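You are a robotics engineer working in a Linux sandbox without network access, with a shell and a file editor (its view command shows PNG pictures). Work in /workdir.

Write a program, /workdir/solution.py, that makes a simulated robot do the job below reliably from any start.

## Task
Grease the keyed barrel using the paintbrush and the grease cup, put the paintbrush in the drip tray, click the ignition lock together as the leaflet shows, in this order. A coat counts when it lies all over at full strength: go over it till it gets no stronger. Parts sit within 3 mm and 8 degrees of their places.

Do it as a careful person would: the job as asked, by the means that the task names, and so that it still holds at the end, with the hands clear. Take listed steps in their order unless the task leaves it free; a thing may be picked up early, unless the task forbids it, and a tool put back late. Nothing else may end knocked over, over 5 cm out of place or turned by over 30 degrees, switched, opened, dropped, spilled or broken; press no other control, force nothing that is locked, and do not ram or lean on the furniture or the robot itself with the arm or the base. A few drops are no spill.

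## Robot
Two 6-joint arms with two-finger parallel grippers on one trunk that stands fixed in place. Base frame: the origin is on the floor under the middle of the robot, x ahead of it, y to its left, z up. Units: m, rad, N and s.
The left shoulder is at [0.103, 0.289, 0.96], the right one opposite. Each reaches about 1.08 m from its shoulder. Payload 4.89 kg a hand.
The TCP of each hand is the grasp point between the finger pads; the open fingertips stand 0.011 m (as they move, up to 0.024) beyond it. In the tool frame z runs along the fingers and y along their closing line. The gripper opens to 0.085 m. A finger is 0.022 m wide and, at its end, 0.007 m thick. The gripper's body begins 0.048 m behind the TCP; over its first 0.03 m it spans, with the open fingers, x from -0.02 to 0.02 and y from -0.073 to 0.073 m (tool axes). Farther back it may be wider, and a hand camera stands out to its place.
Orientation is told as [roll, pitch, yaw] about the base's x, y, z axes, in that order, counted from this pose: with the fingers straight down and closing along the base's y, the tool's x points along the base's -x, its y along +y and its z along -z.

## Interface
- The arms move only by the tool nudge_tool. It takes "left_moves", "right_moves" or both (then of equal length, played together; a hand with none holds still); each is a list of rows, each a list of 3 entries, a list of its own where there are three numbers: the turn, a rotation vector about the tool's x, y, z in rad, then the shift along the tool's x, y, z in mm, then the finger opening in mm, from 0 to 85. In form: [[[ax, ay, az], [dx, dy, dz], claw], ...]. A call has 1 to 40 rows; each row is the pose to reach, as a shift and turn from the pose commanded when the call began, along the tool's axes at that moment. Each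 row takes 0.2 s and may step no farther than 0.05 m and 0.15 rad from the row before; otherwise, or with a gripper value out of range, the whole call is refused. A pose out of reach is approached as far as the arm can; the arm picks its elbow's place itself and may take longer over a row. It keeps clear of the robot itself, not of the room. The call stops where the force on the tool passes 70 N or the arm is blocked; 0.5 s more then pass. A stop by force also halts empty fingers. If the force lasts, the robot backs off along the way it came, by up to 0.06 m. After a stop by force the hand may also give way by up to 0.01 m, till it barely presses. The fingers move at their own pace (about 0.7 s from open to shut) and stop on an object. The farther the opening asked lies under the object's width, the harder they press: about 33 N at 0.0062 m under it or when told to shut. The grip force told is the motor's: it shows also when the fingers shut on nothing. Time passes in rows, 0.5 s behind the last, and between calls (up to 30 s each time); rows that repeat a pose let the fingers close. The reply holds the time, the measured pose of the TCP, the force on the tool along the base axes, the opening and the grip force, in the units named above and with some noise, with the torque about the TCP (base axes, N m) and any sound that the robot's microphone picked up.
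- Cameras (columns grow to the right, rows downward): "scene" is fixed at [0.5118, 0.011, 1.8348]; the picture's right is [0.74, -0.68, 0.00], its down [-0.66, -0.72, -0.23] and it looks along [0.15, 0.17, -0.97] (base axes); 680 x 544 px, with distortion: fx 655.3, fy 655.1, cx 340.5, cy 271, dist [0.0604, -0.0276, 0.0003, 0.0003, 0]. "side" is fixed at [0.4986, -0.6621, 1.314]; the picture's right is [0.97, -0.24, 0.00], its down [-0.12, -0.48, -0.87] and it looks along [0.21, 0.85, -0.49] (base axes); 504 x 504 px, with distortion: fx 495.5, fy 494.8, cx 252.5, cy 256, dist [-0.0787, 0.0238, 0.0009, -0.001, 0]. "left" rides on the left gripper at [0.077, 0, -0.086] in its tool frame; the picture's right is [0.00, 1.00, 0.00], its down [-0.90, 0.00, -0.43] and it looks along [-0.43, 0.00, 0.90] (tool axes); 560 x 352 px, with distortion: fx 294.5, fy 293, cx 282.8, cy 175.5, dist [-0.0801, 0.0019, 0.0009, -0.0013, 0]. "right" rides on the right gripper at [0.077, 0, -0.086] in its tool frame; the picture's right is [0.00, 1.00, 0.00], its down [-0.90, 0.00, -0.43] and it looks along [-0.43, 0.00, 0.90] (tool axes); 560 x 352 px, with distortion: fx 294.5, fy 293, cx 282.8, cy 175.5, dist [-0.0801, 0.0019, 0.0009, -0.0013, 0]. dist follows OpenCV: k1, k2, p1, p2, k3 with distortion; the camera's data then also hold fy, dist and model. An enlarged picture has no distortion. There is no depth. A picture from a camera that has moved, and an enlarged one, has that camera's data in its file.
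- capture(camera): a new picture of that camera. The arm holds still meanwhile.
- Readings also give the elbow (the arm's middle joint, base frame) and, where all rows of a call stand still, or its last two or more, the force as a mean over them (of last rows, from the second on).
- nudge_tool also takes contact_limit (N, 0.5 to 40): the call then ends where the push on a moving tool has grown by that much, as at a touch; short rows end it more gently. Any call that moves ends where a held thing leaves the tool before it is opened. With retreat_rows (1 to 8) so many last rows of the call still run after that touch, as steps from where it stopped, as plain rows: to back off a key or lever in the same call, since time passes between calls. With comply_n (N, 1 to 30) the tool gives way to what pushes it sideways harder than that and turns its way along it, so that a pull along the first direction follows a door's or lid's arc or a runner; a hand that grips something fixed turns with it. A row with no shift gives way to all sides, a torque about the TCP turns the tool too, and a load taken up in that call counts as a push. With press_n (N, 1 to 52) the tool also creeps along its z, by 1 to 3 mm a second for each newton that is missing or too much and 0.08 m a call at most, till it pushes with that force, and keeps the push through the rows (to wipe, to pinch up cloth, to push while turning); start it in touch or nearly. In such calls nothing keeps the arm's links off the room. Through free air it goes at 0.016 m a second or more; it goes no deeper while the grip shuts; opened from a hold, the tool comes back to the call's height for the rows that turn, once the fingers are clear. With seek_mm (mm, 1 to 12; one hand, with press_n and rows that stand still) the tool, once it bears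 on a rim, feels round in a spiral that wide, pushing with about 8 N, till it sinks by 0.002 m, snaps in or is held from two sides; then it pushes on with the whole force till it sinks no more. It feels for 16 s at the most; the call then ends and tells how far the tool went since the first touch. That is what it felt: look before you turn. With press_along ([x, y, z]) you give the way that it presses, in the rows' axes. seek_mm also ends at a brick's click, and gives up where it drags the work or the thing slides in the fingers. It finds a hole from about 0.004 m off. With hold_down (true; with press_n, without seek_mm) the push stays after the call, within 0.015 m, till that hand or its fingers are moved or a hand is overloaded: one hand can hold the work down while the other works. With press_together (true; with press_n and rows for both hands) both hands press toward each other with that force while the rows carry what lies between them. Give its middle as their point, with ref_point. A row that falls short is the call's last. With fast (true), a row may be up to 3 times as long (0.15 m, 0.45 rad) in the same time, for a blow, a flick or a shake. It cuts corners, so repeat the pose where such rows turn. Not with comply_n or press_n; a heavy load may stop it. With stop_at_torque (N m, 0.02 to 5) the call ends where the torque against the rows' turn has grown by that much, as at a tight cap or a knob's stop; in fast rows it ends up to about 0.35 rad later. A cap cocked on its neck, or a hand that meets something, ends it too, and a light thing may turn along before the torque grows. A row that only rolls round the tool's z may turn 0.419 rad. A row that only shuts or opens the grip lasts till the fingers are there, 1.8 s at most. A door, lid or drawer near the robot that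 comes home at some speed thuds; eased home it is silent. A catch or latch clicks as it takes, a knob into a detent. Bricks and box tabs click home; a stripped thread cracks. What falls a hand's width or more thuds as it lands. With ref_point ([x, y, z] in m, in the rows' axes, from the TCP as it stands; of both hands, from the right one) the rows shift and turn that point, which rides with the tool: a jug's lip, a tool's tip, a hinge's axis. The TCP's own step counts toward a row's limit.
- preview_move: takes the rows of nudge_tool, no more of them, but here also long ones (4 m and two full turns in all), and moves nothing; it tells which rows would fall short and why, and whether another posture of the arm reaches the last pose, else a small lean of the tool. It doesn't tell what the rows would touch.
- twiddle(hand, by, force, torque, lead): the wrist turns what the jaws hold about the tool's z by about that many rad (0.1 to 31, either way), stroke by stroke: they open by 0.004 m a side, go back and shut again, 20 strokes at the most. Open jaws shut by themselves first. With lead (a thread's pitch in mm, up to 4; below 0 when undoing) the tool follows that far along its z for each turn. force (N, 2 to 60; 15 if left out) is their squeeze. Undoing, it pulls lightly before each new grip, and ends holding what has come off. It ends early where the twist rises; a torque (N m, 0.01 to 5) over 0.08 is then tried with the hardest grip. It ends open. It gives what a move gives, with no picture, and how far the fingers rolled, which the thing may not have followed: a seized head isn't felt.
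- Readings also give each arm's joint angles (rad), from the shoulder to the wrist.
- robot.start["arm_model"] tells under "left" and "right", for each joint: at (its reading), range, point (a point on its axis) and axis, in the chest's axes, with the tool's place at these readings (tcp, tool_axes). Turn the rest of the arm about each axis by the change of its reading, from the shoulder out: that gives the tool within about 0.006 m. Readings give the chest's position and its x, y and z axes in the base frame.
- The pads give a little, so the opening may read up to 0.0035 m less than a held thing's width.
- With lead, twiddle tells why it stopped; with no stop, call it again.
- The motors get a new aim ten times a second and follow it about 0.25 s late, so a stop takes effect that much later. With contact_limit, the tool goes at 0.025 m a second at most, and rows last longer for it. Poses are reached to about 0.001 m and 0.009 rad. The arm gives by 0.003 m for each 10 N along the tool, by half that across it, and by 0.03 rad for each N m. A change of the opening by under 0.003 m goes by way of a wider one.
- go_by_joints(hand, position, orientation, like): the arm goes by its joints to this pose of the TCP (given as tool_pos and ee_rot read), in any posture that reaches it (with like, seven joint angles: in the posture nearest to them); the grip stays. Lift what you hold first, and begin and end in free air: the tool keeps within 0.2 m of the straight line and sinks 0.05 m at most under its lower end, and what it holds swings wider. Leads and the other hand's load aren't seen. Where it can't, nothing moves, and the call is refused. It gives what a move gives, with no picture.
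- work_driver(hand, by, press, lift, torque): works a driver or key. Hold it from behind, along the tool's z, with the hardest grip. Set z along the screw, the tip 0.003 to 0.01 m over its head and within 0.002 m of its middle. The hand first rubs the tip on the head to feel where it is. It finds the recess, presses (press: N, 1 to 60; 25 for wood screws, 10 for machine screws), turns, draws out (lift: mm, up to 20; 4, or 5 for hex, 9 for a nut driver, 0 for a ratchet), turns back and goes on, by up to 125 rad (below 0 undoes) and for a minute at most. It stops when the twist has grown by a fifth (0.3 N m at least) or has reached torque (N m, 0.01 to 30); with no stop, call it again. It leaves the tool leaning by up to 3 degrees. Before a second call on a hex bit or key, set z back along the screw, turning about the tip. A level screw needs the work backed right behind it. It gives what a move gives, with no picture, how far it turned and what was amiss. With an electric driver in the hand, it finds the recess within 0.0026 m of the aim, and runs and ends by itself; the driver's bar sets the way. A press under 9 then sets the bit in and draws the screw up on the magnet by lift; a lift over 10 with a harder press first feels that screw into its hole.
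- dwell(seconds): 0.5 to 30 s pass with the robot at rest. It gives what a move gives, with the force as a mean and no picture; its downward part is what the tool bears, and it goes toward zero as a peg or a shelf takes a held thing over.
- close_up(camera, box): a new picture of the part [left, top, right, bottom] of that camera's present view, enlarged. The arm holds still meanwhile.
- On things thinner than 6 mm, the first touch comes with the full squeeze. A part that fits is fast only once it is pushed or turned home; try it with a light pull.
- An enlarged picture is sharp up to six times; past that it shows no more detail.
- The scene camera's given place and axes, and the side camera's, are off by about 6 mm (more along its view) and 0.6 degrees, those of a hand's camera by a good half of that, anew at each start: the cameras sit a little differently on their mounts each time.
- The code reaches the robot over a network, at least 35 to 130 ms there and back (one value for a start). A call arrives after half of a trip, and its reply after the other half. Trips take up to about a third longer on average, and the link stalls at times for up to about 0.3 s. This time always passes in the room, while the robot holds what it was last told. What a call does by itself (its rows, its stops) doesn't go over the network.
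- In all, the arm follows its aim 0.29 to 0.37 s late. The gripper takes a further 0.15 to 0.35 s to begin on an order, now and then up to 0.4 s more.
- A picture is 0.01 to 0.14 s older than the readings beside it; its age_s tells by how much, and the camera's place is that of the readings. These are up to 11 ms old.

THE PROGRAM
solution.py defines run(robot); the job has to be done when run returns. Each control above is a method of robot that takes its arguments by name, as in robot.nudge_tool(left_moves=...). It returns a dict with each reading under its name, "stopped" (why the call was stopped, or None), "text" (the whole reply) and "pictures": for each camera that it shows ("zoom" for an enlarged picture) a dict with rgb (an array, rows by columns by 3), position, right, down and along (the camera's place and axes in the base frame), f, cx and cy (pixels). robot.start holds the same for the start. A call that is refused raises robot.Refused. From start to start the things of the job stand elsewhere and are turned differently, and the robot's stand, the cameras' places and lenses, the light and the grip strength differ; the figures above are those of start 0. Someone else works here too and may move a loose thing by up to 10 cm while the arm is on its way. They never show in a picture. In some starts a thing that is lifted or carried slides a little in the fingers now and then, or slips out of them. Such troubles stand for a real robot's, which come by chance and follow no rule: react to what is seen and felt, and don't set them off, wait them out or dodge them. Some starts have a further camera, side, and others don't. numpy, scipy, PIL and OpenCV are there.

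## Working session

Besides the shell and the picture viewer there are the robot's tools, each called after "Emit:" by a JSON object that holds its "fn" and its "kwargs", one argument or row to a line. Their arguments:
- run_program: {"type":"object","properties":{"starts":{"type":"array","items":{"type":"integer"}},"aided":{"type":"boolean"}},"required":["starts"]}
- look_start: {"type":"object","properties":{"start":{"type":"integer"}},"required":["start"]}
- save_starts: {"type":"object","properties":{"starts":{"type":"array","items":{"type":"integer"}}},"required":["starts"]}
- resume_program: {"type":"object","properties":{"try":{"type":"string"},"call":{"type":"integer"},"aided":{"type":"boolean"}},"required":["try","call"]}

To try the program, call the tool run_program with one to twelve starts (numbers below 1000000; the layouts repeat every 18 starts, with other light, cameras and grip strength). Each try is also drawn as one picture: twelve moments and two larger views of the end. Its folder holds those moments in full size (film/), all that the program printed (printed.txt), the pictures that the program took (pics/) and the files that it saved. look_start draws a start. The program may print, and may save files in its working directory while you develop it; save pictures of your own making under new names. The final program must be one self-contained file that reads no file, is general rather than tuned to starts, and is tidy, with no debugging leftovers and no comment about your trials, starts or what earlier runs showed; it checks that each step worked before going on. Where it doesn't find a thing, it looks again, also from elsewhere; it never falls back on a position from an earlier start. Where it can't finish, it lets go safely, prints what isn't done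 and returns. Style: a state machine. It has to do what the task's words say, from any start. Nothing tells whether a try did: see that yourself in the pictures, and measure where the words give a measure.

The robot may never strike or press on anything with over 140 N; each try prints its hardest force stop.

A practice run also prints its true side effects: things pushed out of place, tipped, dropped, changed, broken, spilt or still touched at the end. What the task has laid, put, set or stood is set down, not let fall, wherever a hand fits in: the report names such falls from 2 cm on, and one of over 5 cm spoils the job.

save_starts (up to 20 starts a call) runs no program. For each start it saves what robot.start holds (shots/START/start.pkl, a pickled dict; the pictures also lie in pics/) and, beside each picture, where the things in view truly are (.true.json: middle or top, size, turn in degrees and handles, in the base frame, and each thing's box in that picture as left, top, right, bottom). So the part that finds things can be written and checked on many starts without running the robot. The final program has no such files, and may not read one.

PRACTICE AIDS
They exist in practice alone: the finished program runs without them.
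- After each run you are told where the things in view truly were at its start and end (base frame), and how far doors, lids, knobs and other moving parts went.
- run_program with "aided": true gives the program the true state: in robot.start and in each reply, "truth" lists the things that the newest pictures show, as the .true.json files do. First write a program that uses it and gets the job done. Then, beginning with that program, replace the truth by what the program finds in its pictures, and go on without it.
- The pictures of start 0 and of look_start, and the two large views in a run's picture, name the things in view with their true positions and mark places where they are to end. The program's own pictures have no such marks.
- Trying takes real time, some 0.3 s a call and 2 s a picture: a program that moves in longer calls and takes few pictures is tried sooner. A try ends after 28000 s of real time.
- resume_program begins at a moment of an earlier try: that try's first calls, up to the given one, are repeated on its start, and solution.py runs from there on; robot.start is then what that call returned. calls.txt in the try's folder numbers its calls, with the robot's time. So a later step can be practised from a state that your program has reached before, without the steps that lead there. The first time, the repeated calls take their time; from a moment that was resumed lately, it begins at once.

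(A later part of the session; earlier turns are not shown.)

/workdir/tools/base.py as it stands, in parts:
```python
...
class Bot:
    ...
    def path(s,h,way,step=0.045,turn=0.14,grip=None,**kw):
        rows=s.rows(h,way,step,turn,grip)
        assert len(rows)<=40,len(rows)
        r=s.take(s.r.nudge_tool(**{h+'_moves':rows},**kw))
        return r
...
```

Emit:
{"fn": "run_program", "kwargs": {
  "starts": [9,10,11,12,13,14,15,16,17],
  "aided": true
}}

```text
start 9: the program ran to its end; ended at 78 s after 52 calls; force stops 0; side effects: none; picture: runs/018_start9/film.png
truly, at the start (base frame, m): paintbrush middle [0.691, -0.094, 0.765], turned 90.0 degrees; keyed barrel middle [0.883, 0.173, 0.778], turned -76.0 degrees; grease cup middle [0.773, -0.21, 0.766], turned -23.0 degrees; drip tray top [0.918, -0.107, 0.744], turned -90.0 degrees; switch base middle [0.681, 0.206, 0.752], turned 3.0 degrees; contact rotor middle [0.836, -0.095, 0.751], turned 7.0 degrees; detent ring middle [0.729, -0.028, 0.744], turned -132.0 degrees; ignition housing middle [0.634, 0.087, 0.761], turned 157.0 degrees; face cap middle [0.769, 0.237, 0.749], turned 29.0 degrees
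truly, at the end (base frame, m): paintbrush middle [0.691, -0.094, 0.765], turned 90.0 degrees; keyed barrel middle [0.883, 0.173, 0.778], turned -76.0 degrees; grease cup middle [0.773, -0.21, 0.766], turned -23.0 degrees; drip tray top [0.918, -0.107, 0.744], turned -90.0 degrees; switch base middle [0.681, 0.206, 0.752], turned 3.0 degrees; contact rotor middle [0.836, -0.095, 0.751], turned 7.0 degrees; detent ring middle [0.729, -0.028, 0.744], turned -132.0 degrees; ignition housing middle [0.634, 0.087, 0.761], turned 157.0 degrees; face cap middle [0.769, 0.237, 0.749], turned 29.0 degrees; black lever middle [0.916, 0.301, 0.759], turned -90.0 degrees; white lever middle [0.916, 0.377, 0.759], turned -90.0 degrees; red lever middle [0.978, 0.301, 0.759], turned -90.0 degrees; green lever middle [0.978, 0.377, 0.759], turned -90.0 degrees; blue lever middle [1.04, 0.301, 0.759], turned -90.0 degrees; drip tray middle [0.918, -0.107, 0.747], turned -90.0 degrees; spacer plate middle [1.038, 0.377, 0.759], turned -90.0 degrees
[(array([ 60.1, 419.9, 959.9]), -134.00396, 816.915794231042, 99.94284999999999, 242.00070263439747, (256.4139524104704, np.float64(0.07035192272336184), np.float64(-0.07035192272336188))), (array([  60.1, -420.1,  959.9]), 133.97426000000002, 817.0158942941905, 100.00011, 242.07232848690802, (215.07644402345352, np.float64(-0.2796609263024562), np.float64(0.27966145691477184)))]

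start 10: the program ran to its end; ended at 84 s after 52 calls; force stops 0; side effects: none; picture: runs/018_start10/film.png
truly, at the start (base frame, m): paintbrush middle [0.741, -0.044, 0.765], turned 90.0 degrees; keyed barrel middle [0.753, 0.115, 0.77], turned 2.0 degrees; grease cup middle [0.838, -0.165, 0.766], turned -89.0 degrees; drip tray top [0.986, -0.068, 0.744], turned -82.0 degrees; switch base middle [0.673, 0.058, 0.752], turned 145.0 degrees; contact rotor middle [0.736, 0.236, 0.749], turned 7.0 degrees; detent ring middle [0.797, 0.073, 0.744], turned -126.0 degrees; ignition housing middle [1.004, 0.186, 0.761], turned 13.0 degrees; face cap middle [0.879, -0.046, 0.752], turned -144.0 degrees
truly, at the end (base frame, m): paintbrush middle [0.741, -0.044, 0.765], turned 90.0 degrees; keyed barrel middle [0.753, 0.115, 0.77], turned 2.0 degrees; grease cup middle [0.838, -0.165, 0.766], turned -89.0 degrees; drip tray top [0.986, -0.068, 0.744], turned -82.0 degrees; switch base middle [0.673, 0.058, 0.752], turned 145.0 degrees; contact rotor middle [0.736, 0.236, 0.749], turned 7.0 degrees; detent ring middle [0.797, 0.073, 0.744], turned -126.0 degrees; ignition housing middle [1.004, 0.186, 0.761], turned 13.0 degrees; face cap middle [0.879, -0.046, 0.752], turned -144.0 degrees; drip tray middle [0.986, -0.068, 0.747], turned -82.0 degrees; black lever middle [0.966, 0.351, 0.759], turned -90.0 degrees
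[(array([ 60.1, 419.8, 959.9]), -133.96447999999998, 816.9880480993329, 100.02539999999999, 241.98861808907037, (202.8908869918141, np.float64(-0.14975859003753372), np.float64(0.1497585900375339))), (array([  60.1, -420.2,  959.9]), 133.998, 817.0319450858425, 100.0025, 242.10000000000002, (193.74458593739462, np.float64(-0.10039022514209155), np.float64(0.10039022514209173)))]

start 11: the program ran to its end; ended at 82 s after 52 calls; force stops 0; side effects: none; picture: runs/018_start11/film.png
truly, at the start (base frame, m): paintbrush middle [0.641, -0.044, 0.765], turned 90.0 degrees; keyed barrel middle [0.834, 0.059, 0.757], turned 161.0 degrees; grease cup middle [0.741, -0.149, 0.766], turned 166.0 degrees; drip tray top [0.867, -0.06, 0.744], turned -92.0 degrees; switch base middle [0.729, 0.353, 0.752], turned 125.0 degrees; contact rotor middle [0.9, 0.173, 0.749], turned -13.0 degrees; detent ring middle [0.649, 0.141, 0.744], turned 4.0 degrees; ignition housing middle [0.688, 0.0, 0.761], turned 81.0 degrees; face cap middle [0.671, 0.223, 0.749], turned -117.0 degrees
truly, at the end (base frame, m): paintbrush middle [0.641, -0.044, 0.765], turned 90.0 degrees; keyed barrel middle [0.834, 0.059, 0.757], turned 161.0 degrees; grease cup middle [0.741, -0.149, 0.766], turned 166.0 degrees; drip tray top [0.867, -0.06, 0.744], turned -92.0 degrees; switch base middle [0.729, 0.353, 0.752], turned 125.0 degrees; contact rotor middle [0.9, 0.173, 0.749], turned -13.0 degrees; detent ring middle [0.649, 0.141, 0.744], turned 4.0 degrees; ignition housing middle [0.688, 0.0, 0.761], turned 81.0 degrees; face cap middle [0.671, 0.223, 0.749], turned -117.0 degrees; black lever middle [0.866, 0.351, 0.759], turned -90.0 degrees; white lever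 middle [0.866, 0.427, 0.759], turned -90.0 degrees; red lever middle [0.928, 0.351, 0.759], turned -90.0 degrees; green lever middle [0.928, 0.427, 0.759], turned -90.0 degrees; blue lever middle [0.99, 0.351, 0.759], turned -90.0 degrees; spacer plate middle [0.988, 0.427, 0.759], turned -90.0 degrees; lever key middle [1.036, 0.343, 0.784], turned -90.0 degrees
[(array([ 59.9, 419.9, 960. ]), -134.08342, 817.0279244834178, 100.0006100000001, 242.02236788637998, (223.25577501534747, np.float64(0.08005102824381057), np.float64(-0.08005102824381038))), (array([  59.9, -420.1,  960. ]), 134.06106, 817.0190246204693, 100.01070000000006, 242.1, (202.63100111262736, np.float64(-0.2730927611396365), np.float64(0.27309276113963654)))]

start 12: the program ran to its end; ended at 79 s after 52 calls; force stops 0; side effects: none; picture: runs/018_start12/film.png
truly, at the start (base frame, m): paintbrush middle [0.691, 0.056, 0.765], turned 90.0 degrees; keyed barrel middle [0.649, 0.227, 0.77], turned 120.0 degrees; grease cup middle [0.813, -0.065, 0.766], turned -90.0 degrees; drip tray top [0.924, 0.041, 0.744], turned -94.0 degrees; switch base middle [0.658, 0.422, 0.752], turned 119.0 degrees; contact rotor middle [0.628, 0.071, 0.749], turned 129.0 degrees; detent ring middle [0.844, 0.195, 0.753], turned 173.0 degrees; ignition housing middle [0.934, 0.258, 0.761], turned 105.0 degrees; face cap middle [0.824, 0.438, 0.745], turned -21.0 degrees
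truly, at the end (base frame, m): paintbrush middle [0.691, 0.056, 0.765], turned 90.0 degrees; keyed barrel middle [0.649, 0.227, 0.77], turned 120.0 degrees; grease cup middle [0.813, -0.065, 0.766], turned -90.0 degrees; drip tray top [0.924, 0.041, 0.744], turned -94.0 degrees; switch base middle [0.658, 0.422, 0.752], turned 119.0 degrees; contact rotor middle [0.628, 0.071, 0.749], turned 129.0 degrees; detent ring middle [0.844, 0.195, 0.753], turned 173.0 degrees; ignition housing middle [0.934, 0.258, 0.761], turned 105.0 degrees; face cap middle [0.824, 0.438, 0.745], turned -21.0 degrees; black lever middle [0.916, 0.451, 0.759], turned -90.0 degrees; white lever middle [0.916, 0.527, 0.759], turned -90.0 degrees; red lever middle [0.978, 0.451, 0.759], turned -90.0 degrees; green lever middle [0.978, 0.527, 0.759], turned -90.0 degrees; blue lever middle [1.04, 0.451, 0.759], turned -90.0 degrees; spacer plate middle [1.038, 0.527, 0.759], turned -90.0 degrees; lever key middle [1.086, 0.443, 0.784], turned -90.0 degrees
[(array([ 60. , 420.2, 959.9]), -133.97057000000004, 816.9857357978509, 99.99915000000003, 242.00000000000003, (215.79344507515566, np.float64(-0.3839142973452953), np.float64(0.3839142973452953))), (array([  60. , -419.8,  959.9]), 133.98692, 816.9308346289693, 99.97053000000002, 242.06909721918896, (210.8065061183886, np.float64(-0.5625851945282901), np.float64(0.5625851945282903)))]

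start 13: the program ran to its end; ended at 78 s after 52 calls; force stops 0; side effects: none; picture: runs/018_start13/film.png
truly, at the start (base frame, m): paintbrush middle [0.691, -0.144, 0.765], turned 90.0 degrees; keyed barrel middle [0.687, 0.14, 0.77], turned 6.0 degrees; grease cup middle [0.792, -0.237, 0.766], turned -54.0 degrees; drip tray top [0.949, -0.113, 0.744], turned -90.0 degrees; switch base middle [0.794, 0.062, 0.76], turned 11.0 degrees; contact rotor middle [0.648, -0.018, 0.749], turned 83.0 degrees; detent ring middle [0.797, 0.252, 0.744], turned -64.0 degrees; ignition housing middle [0.75, -0.059, 0.766], turned 132.0 degrees; face cap middle [0.633, -0.12, 0.745], turned 49.0 degrees
truly, at the end (base frame, m): paintbrush middle [0.691, -0.144, 0.765], turned 90.0 degrees; keyed barrel middle [0.687, 0.14, 0.77], turned 6.0 degrees; grease cup middle [0.792, -0.237, 0.766], turned -54.0 degrees; drip tray top [0.949, -0.113, 0.744], turned -90.0 degrees; switch base middle [0.794, 0.062, 0.76], turned 11.0 degrees; contact rotor middle [0.648, -0.018, 0.749], turned 83.0 degrees; detent ring middle [0.797, 0.252, 0.744], turned -64.0 degrees; ignition housing middle [0.75, -0.059, 0.766], turned 132.0 degrees; face cap middle [0.633, -0.12, 0.745], turned 49.0 degrees; black lever middle [0.916, 0.251, 0.759], turned -90.0 degrees; drip tray middle [0.949, -0.113, 0.747], turned -90.0 degrees; red lever middle [0.978, 0.251, 0.759], turned -90.0 degrees; white lever middle [0.916, 0.327, 0.759], turned -90.0 degrees; blue lever middle [1.04, 0.251, 0.759], turned -90.0 degrees; green lever middle [0.978, 0.327, 0.759], turned -90.0 degrees; lever key middle [1.086, 0.243, 0.784], turned -90.0 degrees
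[(array([ 59.9, 420.2, 959.9]), -133.96587, 816.9290849014575, 99.98317999999998, 242.0010828570434, (242.86499823134852, np.float64(0.10918393945941324), np.float64(-0.10918393945941329))), (array([  59.9, -419.8,  959.9]), 134.02033, 817.0132058696547, 99.91264999999994, 242.0870334004206, (216.41386730578472, np.float64(-0.21913249676758176), np.float64(0.21913249676758173)))]

start 14: the program ran to its end; ended at 82 s after 52 calls; force stops 0; side effects: none; picture: runs/018_start14/film.png
truly, at the start (base frame, m): paintbrush middle [0.741, -0.044, 0.765], turned 90.0 degrees; keyed barrel middle [0.679, 0.185, 0.77], turned 23.0 degrees; grease cup middle [0.841, -0.158, 0.766], turned 78.0 degrees; drip tray top [0.968, -0.057, 0.744], turned -90.0 degrees; switch base middle [0.734, 0.279, 0.752], turned 85.0 degrees; contact rotor middle [0.996, 0.164, 0.749], turned 130.0 degrees; detent ring middle [0.949, 0.257, 0.748], turned 0.0 degrees; ignition housing middle [0.874, 0.184, 0.769], turned -78.0 degrees; face cap middle [0.735, 0.167, 0.745], turned 0.0 degrees
truly, at the end (base frame, m): paintbrush middle [0.741, -0.044, 0.765], turned 90.0 degrees; keyed barrel middle [0.679, 0.185, 0.77], turned 23.0 degrees; grease cup middle [0.841, -0.158, 0.766], turned 78.0 degrees; drip tray top [0.968, -0.057, 0.744], turned -90.0 degrees; switch base middle [0.734, 0.279, 0.752], turned 85.0 degrees; contact rotor middle [0.996, 0.164, 0.749], turned 130.0 degrees; detent ring middle [0.949, 0.257, 0.748], turned 0.0 degrees; ignition housing middle [0.874, 0.184, 0.769], turned -78.0 degrees; face cap middle [0.735, 0.167, 0.745], turned 0.0 degrees; black lever middle [0.966, 0.351, 0.759], turned -90.0 degrees; white lever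 middle [0.966, 0.427, 0.759], turned -90.0 degrees; red lever middle [1.028, 0.351, 0.759], turned -90.0 degrees; green lever middle [1.028, 0.427, 0.759], turned -90.0 degrees; blue lever middle [1.09, 0.351, 0.759], turned -90.0 degrees; spacer plate middle [1.088, 0.427, 0.759], turned -90.0 degrees; lever key middle [1.136, 0.343, 0.784], turned -90.0 degrees
[(array([ 59.8, 420.1, 960.1]), -134.02536000000003, 817.025681775763, 99.99725999999997, 242.00000000000006, (215.46831748297814, np.float64(-0.08946162342891623), np.float64(0.08946162342891634))), (array([  59.8, -419.9,  960.1]), 134.01402999999996, 816.9767164371194, 99.99421000000004, 241.9950119241712, (216.97076217175754, np.float64(-0.3727387787634707), np.float64(0.37273945708720135)))]

start 15: the program ran to its end; ended at 80 s after 52 calls; force stops 0; side effects: none; picture: runs/018_start15/film.png
truly, at the start (base frame, m): paintbrush middle [0.591, 0.006, 0.765], turned 90.0 degrees; keyed barrel middle [0.674, 0.126, 0.78], turned 31.0 degrees; grease cup middle [0.706, -0.092, 0.766], turned 34.0 degrees; drip tray top [0.861, 0.029, 0.744], turned -87.0 degrees; switch base middle [0.692, 0.424, 0.752], turned -145.0 degrees; contact rotor middle [0.572, 0.235, 0.749], turned 48.0 degrees; detent ring middle [0.723, 0.352, 0.744], turned -30.0 degrees; ignition housing middle [0.845, 0.254, 0.761], turned -84.0 degrees; face cap middle [0.682, 0.261, 0.753], turned -135.0 degrees
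truly, at the end (base frame, m): paintbrush middle [0.591, 0.006, 0.765], turned 90.0 degrees; keyed barrel middle [0.674, 0.126, 0.78], turned 31.0 degrees; grease cup middle [0.706, -0.092, 0.766], turned 34.0 degrees; drip tray top [0.861, 0.029, 0.744], turned -87.0 degrees; switch base middle [0.692, 0.424, 0.752], turned -145.0 degrees; contact rotor middle [0.572, 0.235, 0.749], turned 48.0 degrees; detent ring middle [0.723, 0.352, 0.744], turned -30.0 degrees; ignition housing middle [0.845, 0.254, 0.761], turned -84.0 degrees; face cap middle [0.682, 0.261, 0.753], turned -135.0 degrees; black lever middle [0.816, 0.401, 0.759], turned -90.0 degrees; white lever middle [0.816, 0.477, 0.759], turned -90.0 degrees; red lever middle [0.878, 0.401, 0.759], turned -90.0 degrees; green lever middle [0.878, 0.477, 0.759], turned -90.0 degrees; blue lever middle [0.94, 0.401, 0.759], turned -90.0 degrees; spacer plate middle [0.938, 0.477, 0.759], turned -90.0 degrees; lever key middle [0.986, 0.393, 0.784], turned -90.0 degrees
[(array([ 59.9, 420. , 959.9]), -134.05734999999996, 817.048734561911, 100.01202999999995, 242.0, (194.06794211520855, np.float64(-0.18558172103243278), np.float64(0.1855817210324328))), (array([  59.9, -420. ,  959.9]), 133.93353000000002, 817.070299719011, 100.01723999999999, 242.1374663287176, (193.94254496631538, np.float64(-0.3594950348171954), np.float64(0.35949503481719547)))]

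start 16: the program ran to its end; ended at 78 s after 52 calls; force stops 0; side effects: none; picture: runs/018_start16/film.png
truly, at the start (base frame, m): paintbrush middle [0.641, -0.094, 0.765], turned 90.0 degrees; keyed barrel middle [0.586, -0.191, 0.77], turned 143.0 degrees; grease cup middle [0.762, -0.186, 0.766], turned -69.0 degrees; drip tray top [0.882, -0.112, 0.744], turned -90.0 degrees; switch base middle [0.896, 0.167, 0.752], turned 8.0 degrees; contact rotor middle [0.637, 0.118, 0.749], turned -79.0 degrees; detent ring middle [0.581, 0.008, 0.744], turned -166.0 degrees; ignition housing middle [0.834, 0.09, 0.769], turned 37.0 degrees; face cap middle [0.587, 0.106, 0.745], turned 5.0 degrees
truly, at the end (base frame, m): paintbrush middle [0.641, -0.094, 0.765], turned 90.0 degrees; keyed barrel middle [0.586, -0.191, 0.77], turned 143.0 degrees; grease cup middle [0.762, -0.186, 0.766], turned -69.0 degrees; drip tray top [0.882, -0.112, 0.744], turned -90.0 degrees; switch base middle [0.896, 0.167, 0.752], turned 8.0 degrees; contact rotor middle [0.637, 0.118, 0.749], turned -79.0 degrees; detent ring middle [0.581, 0.008, 0.744], turned -166.0 degrees; ignition housing middle [0.834, 0.09, 0.769], turned 37.0 degrees; face cap middle [0.587, 0.106, 0.745], turned 5.0 degrees; black lever middle [0.866, 0.301, 0.759], turned -90.0 degrees; red lever middle [0.928, 0.301, 0.759], turned -90.0 degrees; blue lever middle [0.99, 0.301, 0.759], turned -90.0 degrees; lever key middle [1.036, 0.293, 0.784], turned -90.0 degrees; white lever middle [0.866, 0.377, 0.759], turned -90.0 degrees; green lever middle [0.928, 0.377, 0.759], turned -90.0 degrees; thumb screw middle [1.033, 0.346, 0.759], turned -90.0 degrees
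[(array([ 60. , 420. , 959.9]), -134.0322, 817.0149631588397, 99.95415000000004, 242.09410776322997, (193.58849599695543, np.float64(0.35575676425100605), np.float64(-0.35575676425100605))), (array([  60. , -420. ,  959.9]), 133.94937, 816.9815416320328, 100.0797600000001, 242.10038427700889, (226.43770783847856, np.float64(0.03861540911130052), np.float64(-0.03861540911130054)))]

start 17: the program ran to its end; ended at 80 s after 52 calls; force stops 0; side effects: none; picture: runs/018_start17/film.png
truly, at the start (base frame, m): paintbrush middle [0.691, 0.006, 0.765], turned 90.0 degrees; keyed barrel middle [0.757, 0.026, 0.77], turned -133.0 degrees; grease cup middle [0.809, -0.111, 0.766], turned -108.0 degrees; drip tray top [0.918, -0.007, 0.744], turned -90.0 degrees; switch base middle [0.657, 0.188, 0.752], turned 139.0 degrees; contact rotor middle [0.684, 0.298, 0.749], turned -32.0 degrees; detent ring middle [0.722, 0.113, 0.744], turned 40.0 degrees; ignition housing middle [0.927, 0.276, 0.761], turned 80.0 degrees; face cap middle [0.808, 0.388, 0.745], turned -8.0 degrees
truly, at the end (base frame, m): paintbrush middle [0.691, 0.006, 0.765], turned 90.0 degrees; keyed barrel middle [0.757, 0.026, 0.77], turned -133.0 degrees; grease cup middle [0.809, -0.111, 0.766], turned -108.0 degrees; drip tray top [0.918, -0.007, 0.744], turned -90.0 degrees; switch base middle [0.657, 0.188, 0.752], turned 139.0 degrees; contact rotor middle [0.684, 0.298, 0.749], turned -32.0 degrees; detent ring middle [0.722, 0.113, 0.744], turned 40.0 degrees; ignition housing middle [0.927, 0.276, 0.761], turned 80.0 degrees; face cap middle [0.808, 0.388, 0.745], turned -8.0 degrees; drip tray middle [0.918, -0.007, 0.747], turned -90.0 degrees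; black lever middle [0.916, 0.401, 0.759], turned -90.0 degrees; red lever middle [0.978, 0.401, 0.759], turned -90.0 degrees; white lever middle [0.916, 0.477, 0.759], turned -90.0 degrees
[(array([ 60. , 419.9, 959.7]), -134.00654000000003, 817.053758640737, 100.04090000000006, 242.10000000000002, (226.11246773933703, np.float64(0.029857787538958132), np.float64(-0.02985778753895807))), (array([  60. , -420.1,  959.7]), 134.03412, 817.082737612651, 100.0107, 242.10000000000002, (198.2902068010594, np.float64(-0.2732718873648651), np.float64(0.2732718873648652)))]
```

```bash
cd /workdir; for i in 9 10 11 12 13 14 15 16 17; do cp runs/018_start$i/data.pkl data/d$i.pkl; done; du -sh data runs
```

```text
206M	data
492M	runs
```

```bash
cd /workdir; cat > tools/ds.py <<'E'
import pickle,cv2,numpy as np
def load(i):
    d=pickle.load(open(f'/workdir/data/d{i}.pkl','rb'))
    for v in d['views']: v['pic']['rgb']=cv2.imdecode(v['pic']['rgb'],1)
    return d
def sheet(path,ims,cols,w=None):
    w=w or ims[0].shape[1]; h=int(w*ims[0].shape[0]/ims[0].shape[1])
    ims=[cv2.resize(np.ascontiguousarray(i),(w,h),interpolation=cv2.INTER_AREA if i.shape[1]>w else cv2.INTER_CUBIC) for i in ims]
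    while len(ims)%cols: ims.append(np.zeros_like(ims[0]))
    cv2.imwrite(path,np.vstack([np.hstack(ims[i:i+cols]) for i in range(0,len(ims),cols)])[...,::-1])
E
python - <<'E'
import sys; sys.path.insert(0,'tools')
from ds import *
d=load(0)
for v in d['views']: print(v['tag'],v['cam'],v['box'],v['pic']['rgb'].shape,round(v['pic']['f']),v['pic'].keys() if v['tag']=='cup' else '')
sheet('tmp/a.png',[v['pic']['rgb'] for v in d['views'] if v['cam']!='scene'][:9],3)
sheet('tmp/b.png',[v['pic']['rgb'] for v in d['views'] if v['cam']!='scene'][9:],3)
E
```

```text
nest scene [362, 238, 480, 333] (545, 680, 3) 3761 
tile scene [327, 314, 582, 518] (545, 680, 3) 1761 
tile scene [234, 213, 481, 410] (545, 680, 3) 1809 
tile scene [148, 120, 386, 310] (545, 680, 3) 1880 
tile scene [412, 237, 661, 436] (545, 680, 3) 1802 
tile scene [319, 142, 559, 334] (545, 680, 3) 1864 
tile scene [232, 53, 464, 238] (545, 680, 3) 1925 
nest right [149, 91, 422, 263] (350, 560, 3) 580 
nest right [148, 78, 412, 243] (350, 560, 3) 606 
nest right [149, 89, 419, 258] (350, 560, 3) 591 
brush right [126, 76, 438, 272] (350, 560, 3) 505 
tray right [126, 77, 438, 273] (350, 560, 3) 505 
cup right [49, 11, 277, 154] (350, 560, 3) 645 dict_keys(['position', 'right', 'down', 'along', 'f', 'cx', 'cy', 'age_s', 'rgb'])
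nest left [141, 100, 411, 269] (350, 560, 3) 592 
nest left [154, 78, 415, 242] (350, 560, 3) 609 
nest left [150, 91, 418, 260] (350, 560, 3) 591 
keyed barrel left [194, 117, 372, 229] (350, 560, 3) 905 
keyed barrel left [194, 117, 373, 230] (350, 560, 3) 896 
ignition housing left [195, 118, 373, 230] (350, 560, 3) 905 
ignition housing left [192, 117, 371, 230] (350, 560, 3) 898 
detent ring left [229, 139, 334, 205] (350, 560, 3) 1548 
detent ring left [229, 139, 335, 206] (350, 560, 3) 1524 
contact rotor left [228, 141, 336, 209] (350, 560, 3) 1502 
contact rotor left [228, 142, 335, 209] (350, 560, 3) 1524 
face cap left [229, 141, 335, 208] (350, 560, 3) 1524 
face cap left [230, 140, 336, 207] (350, 560, 3) 1524 
switch base left [207, 125, 358, 221] (350, 560, 3) 1060 
switch base left [207, 126, 359, 222] (350, 560, 3) 1059 
```

View /workdir/tmp/a.png

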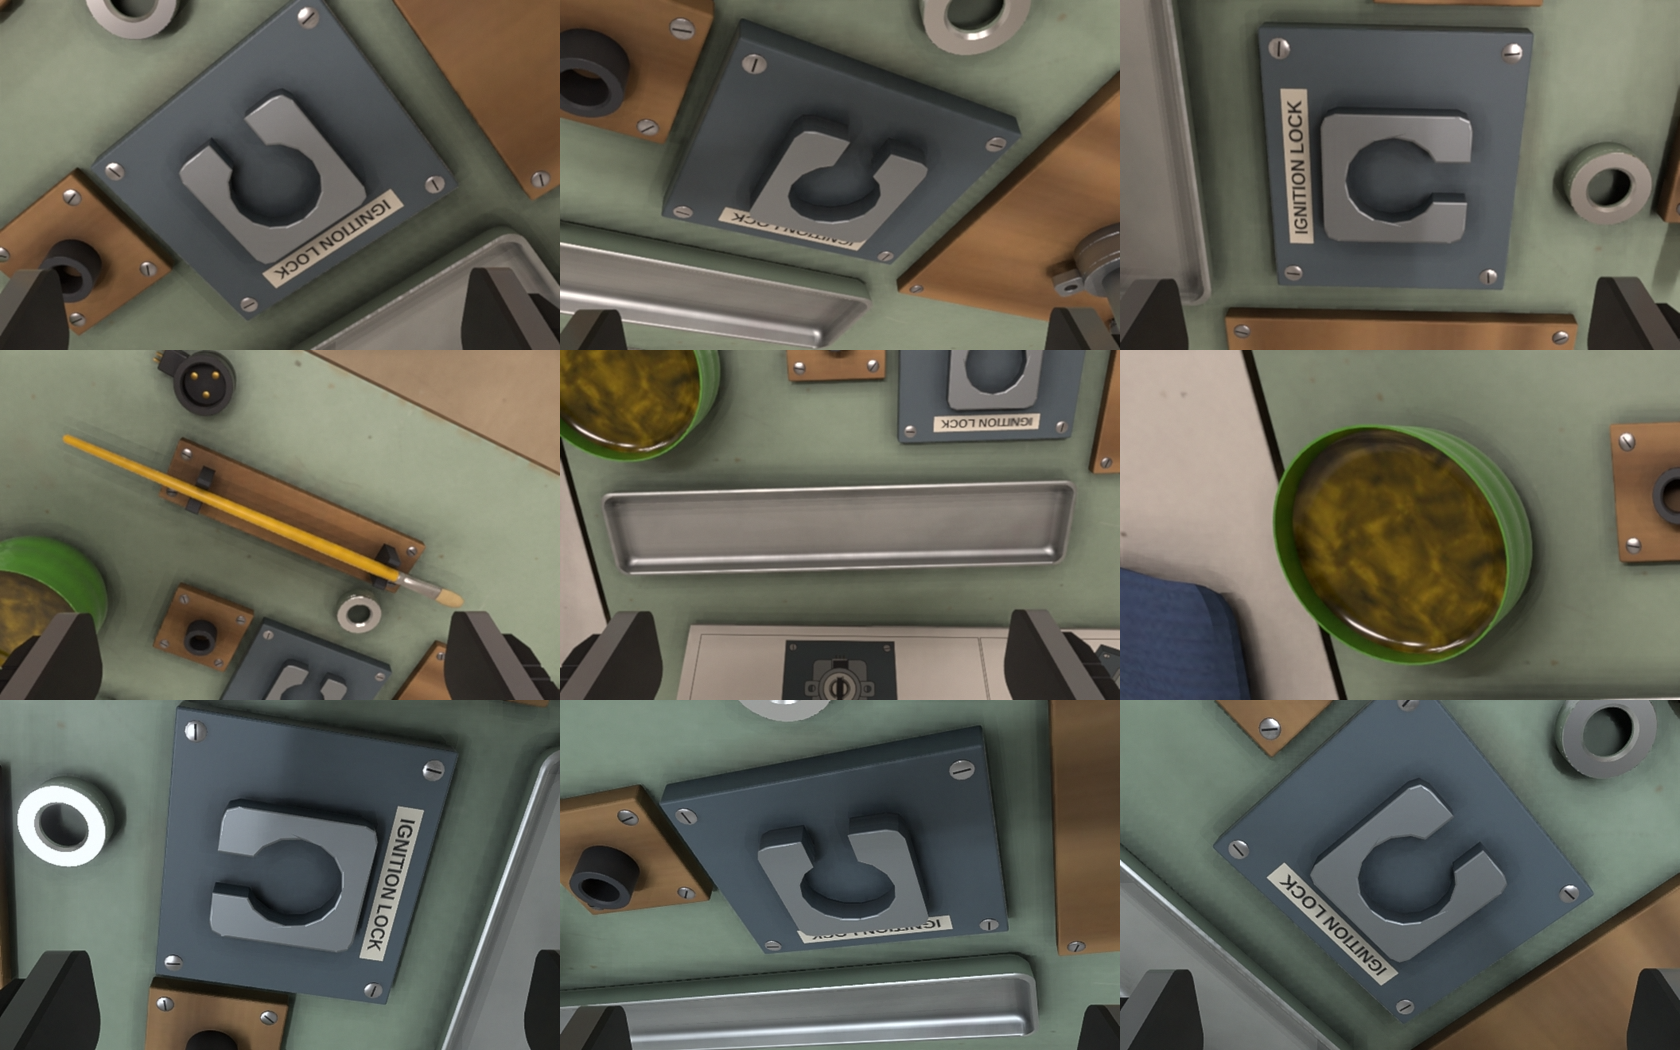

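View /workdir/tmp/b.png

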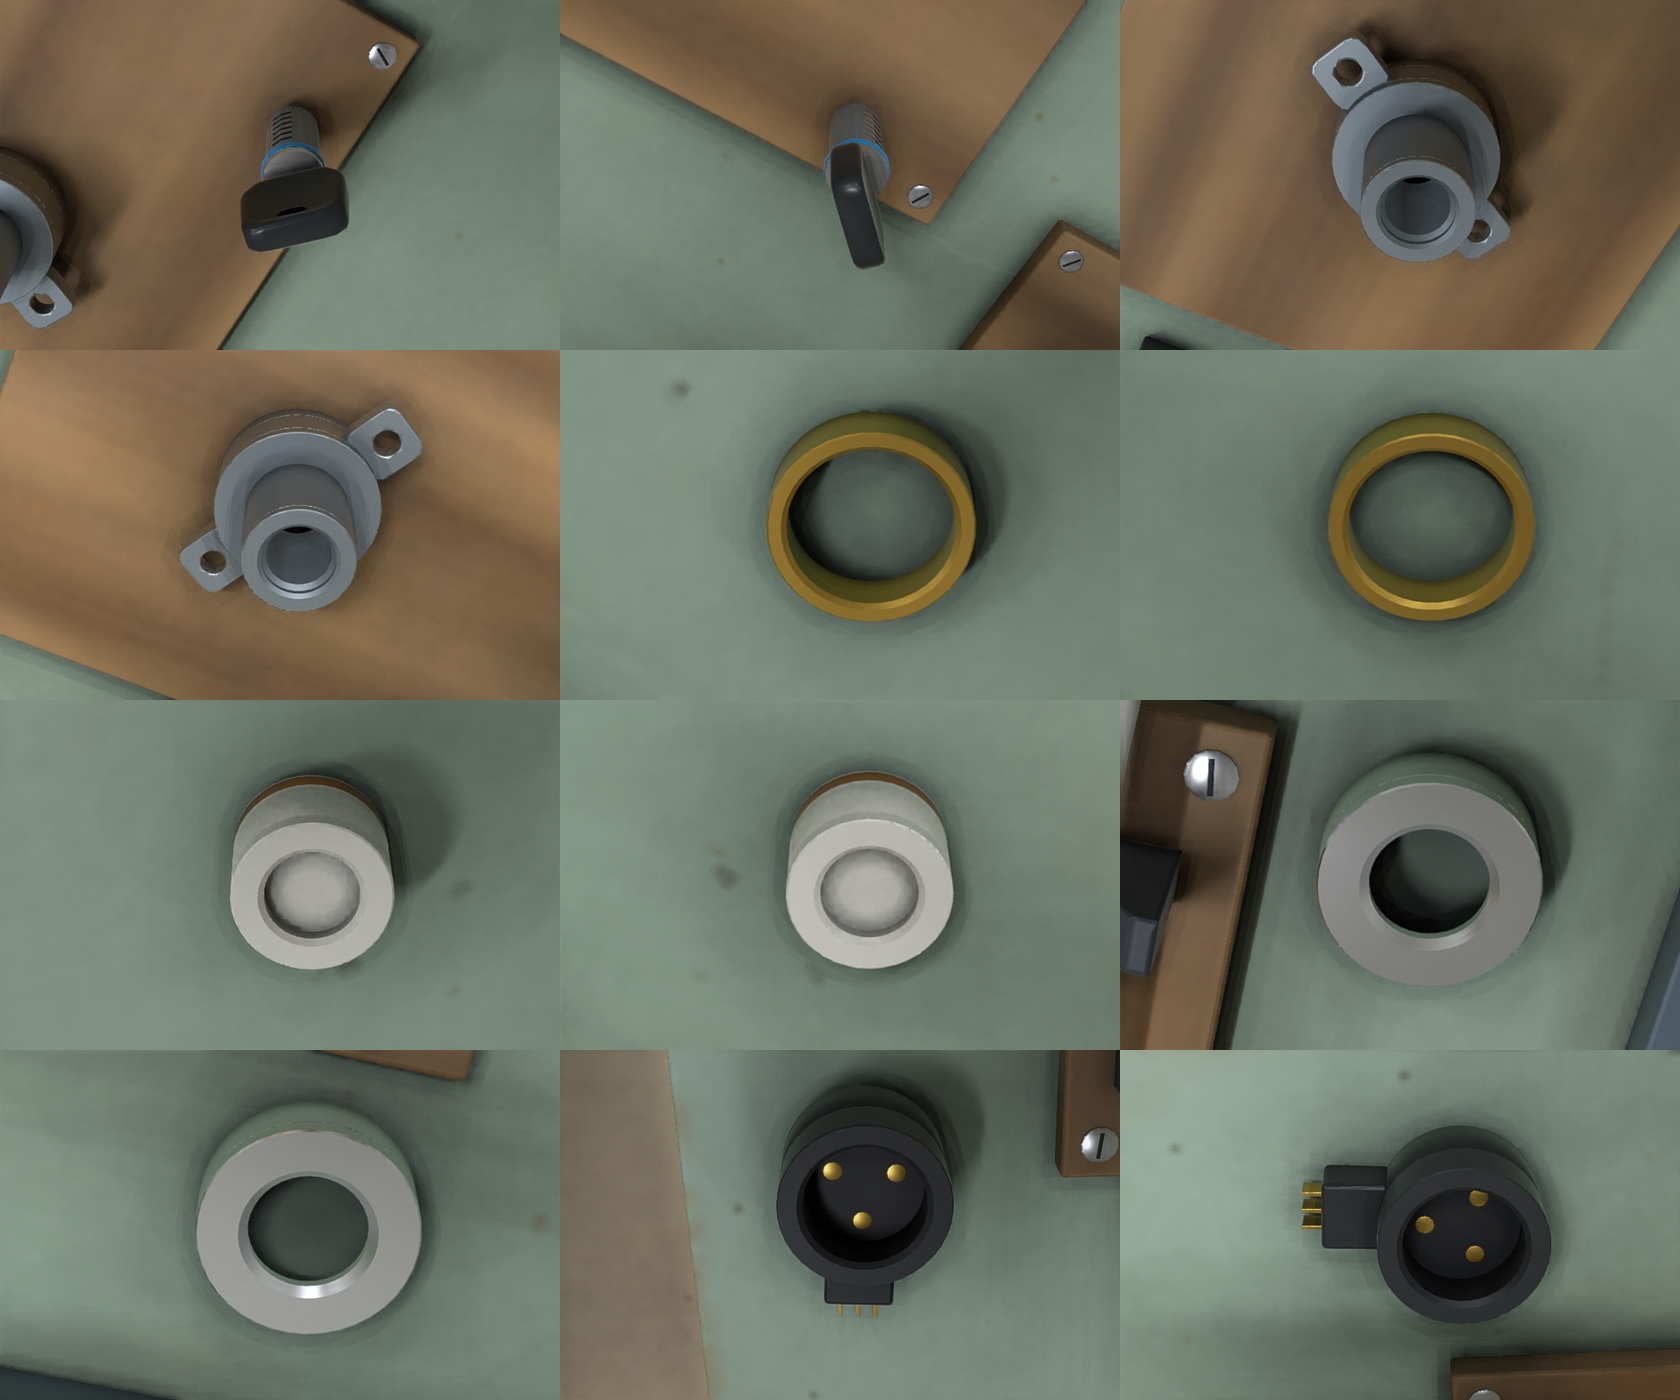

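View /workdir/start0/pics/000_side.png

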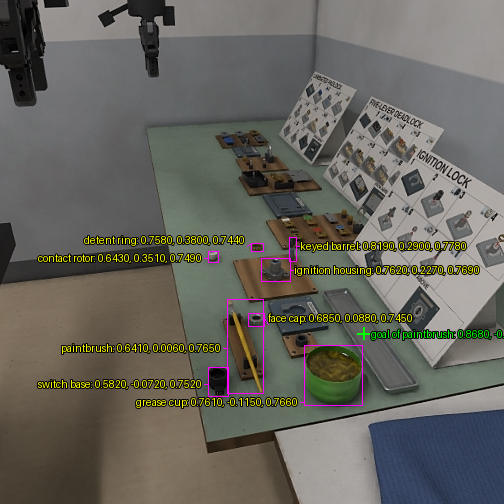

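```bash
cd /workdir; ls tmp pics; python - <<'E'
import sys; sys.path.insert(0,'tools')
from ds import *
d=load(0)
sheet('tmp/a.png',[v['pic']['rgb'] for v in d['views'] if v['cam']=='scene'][1:],3,600)
E
```

```text
pics:

tmp:
a.png
b.png
m.png
m2.png
```

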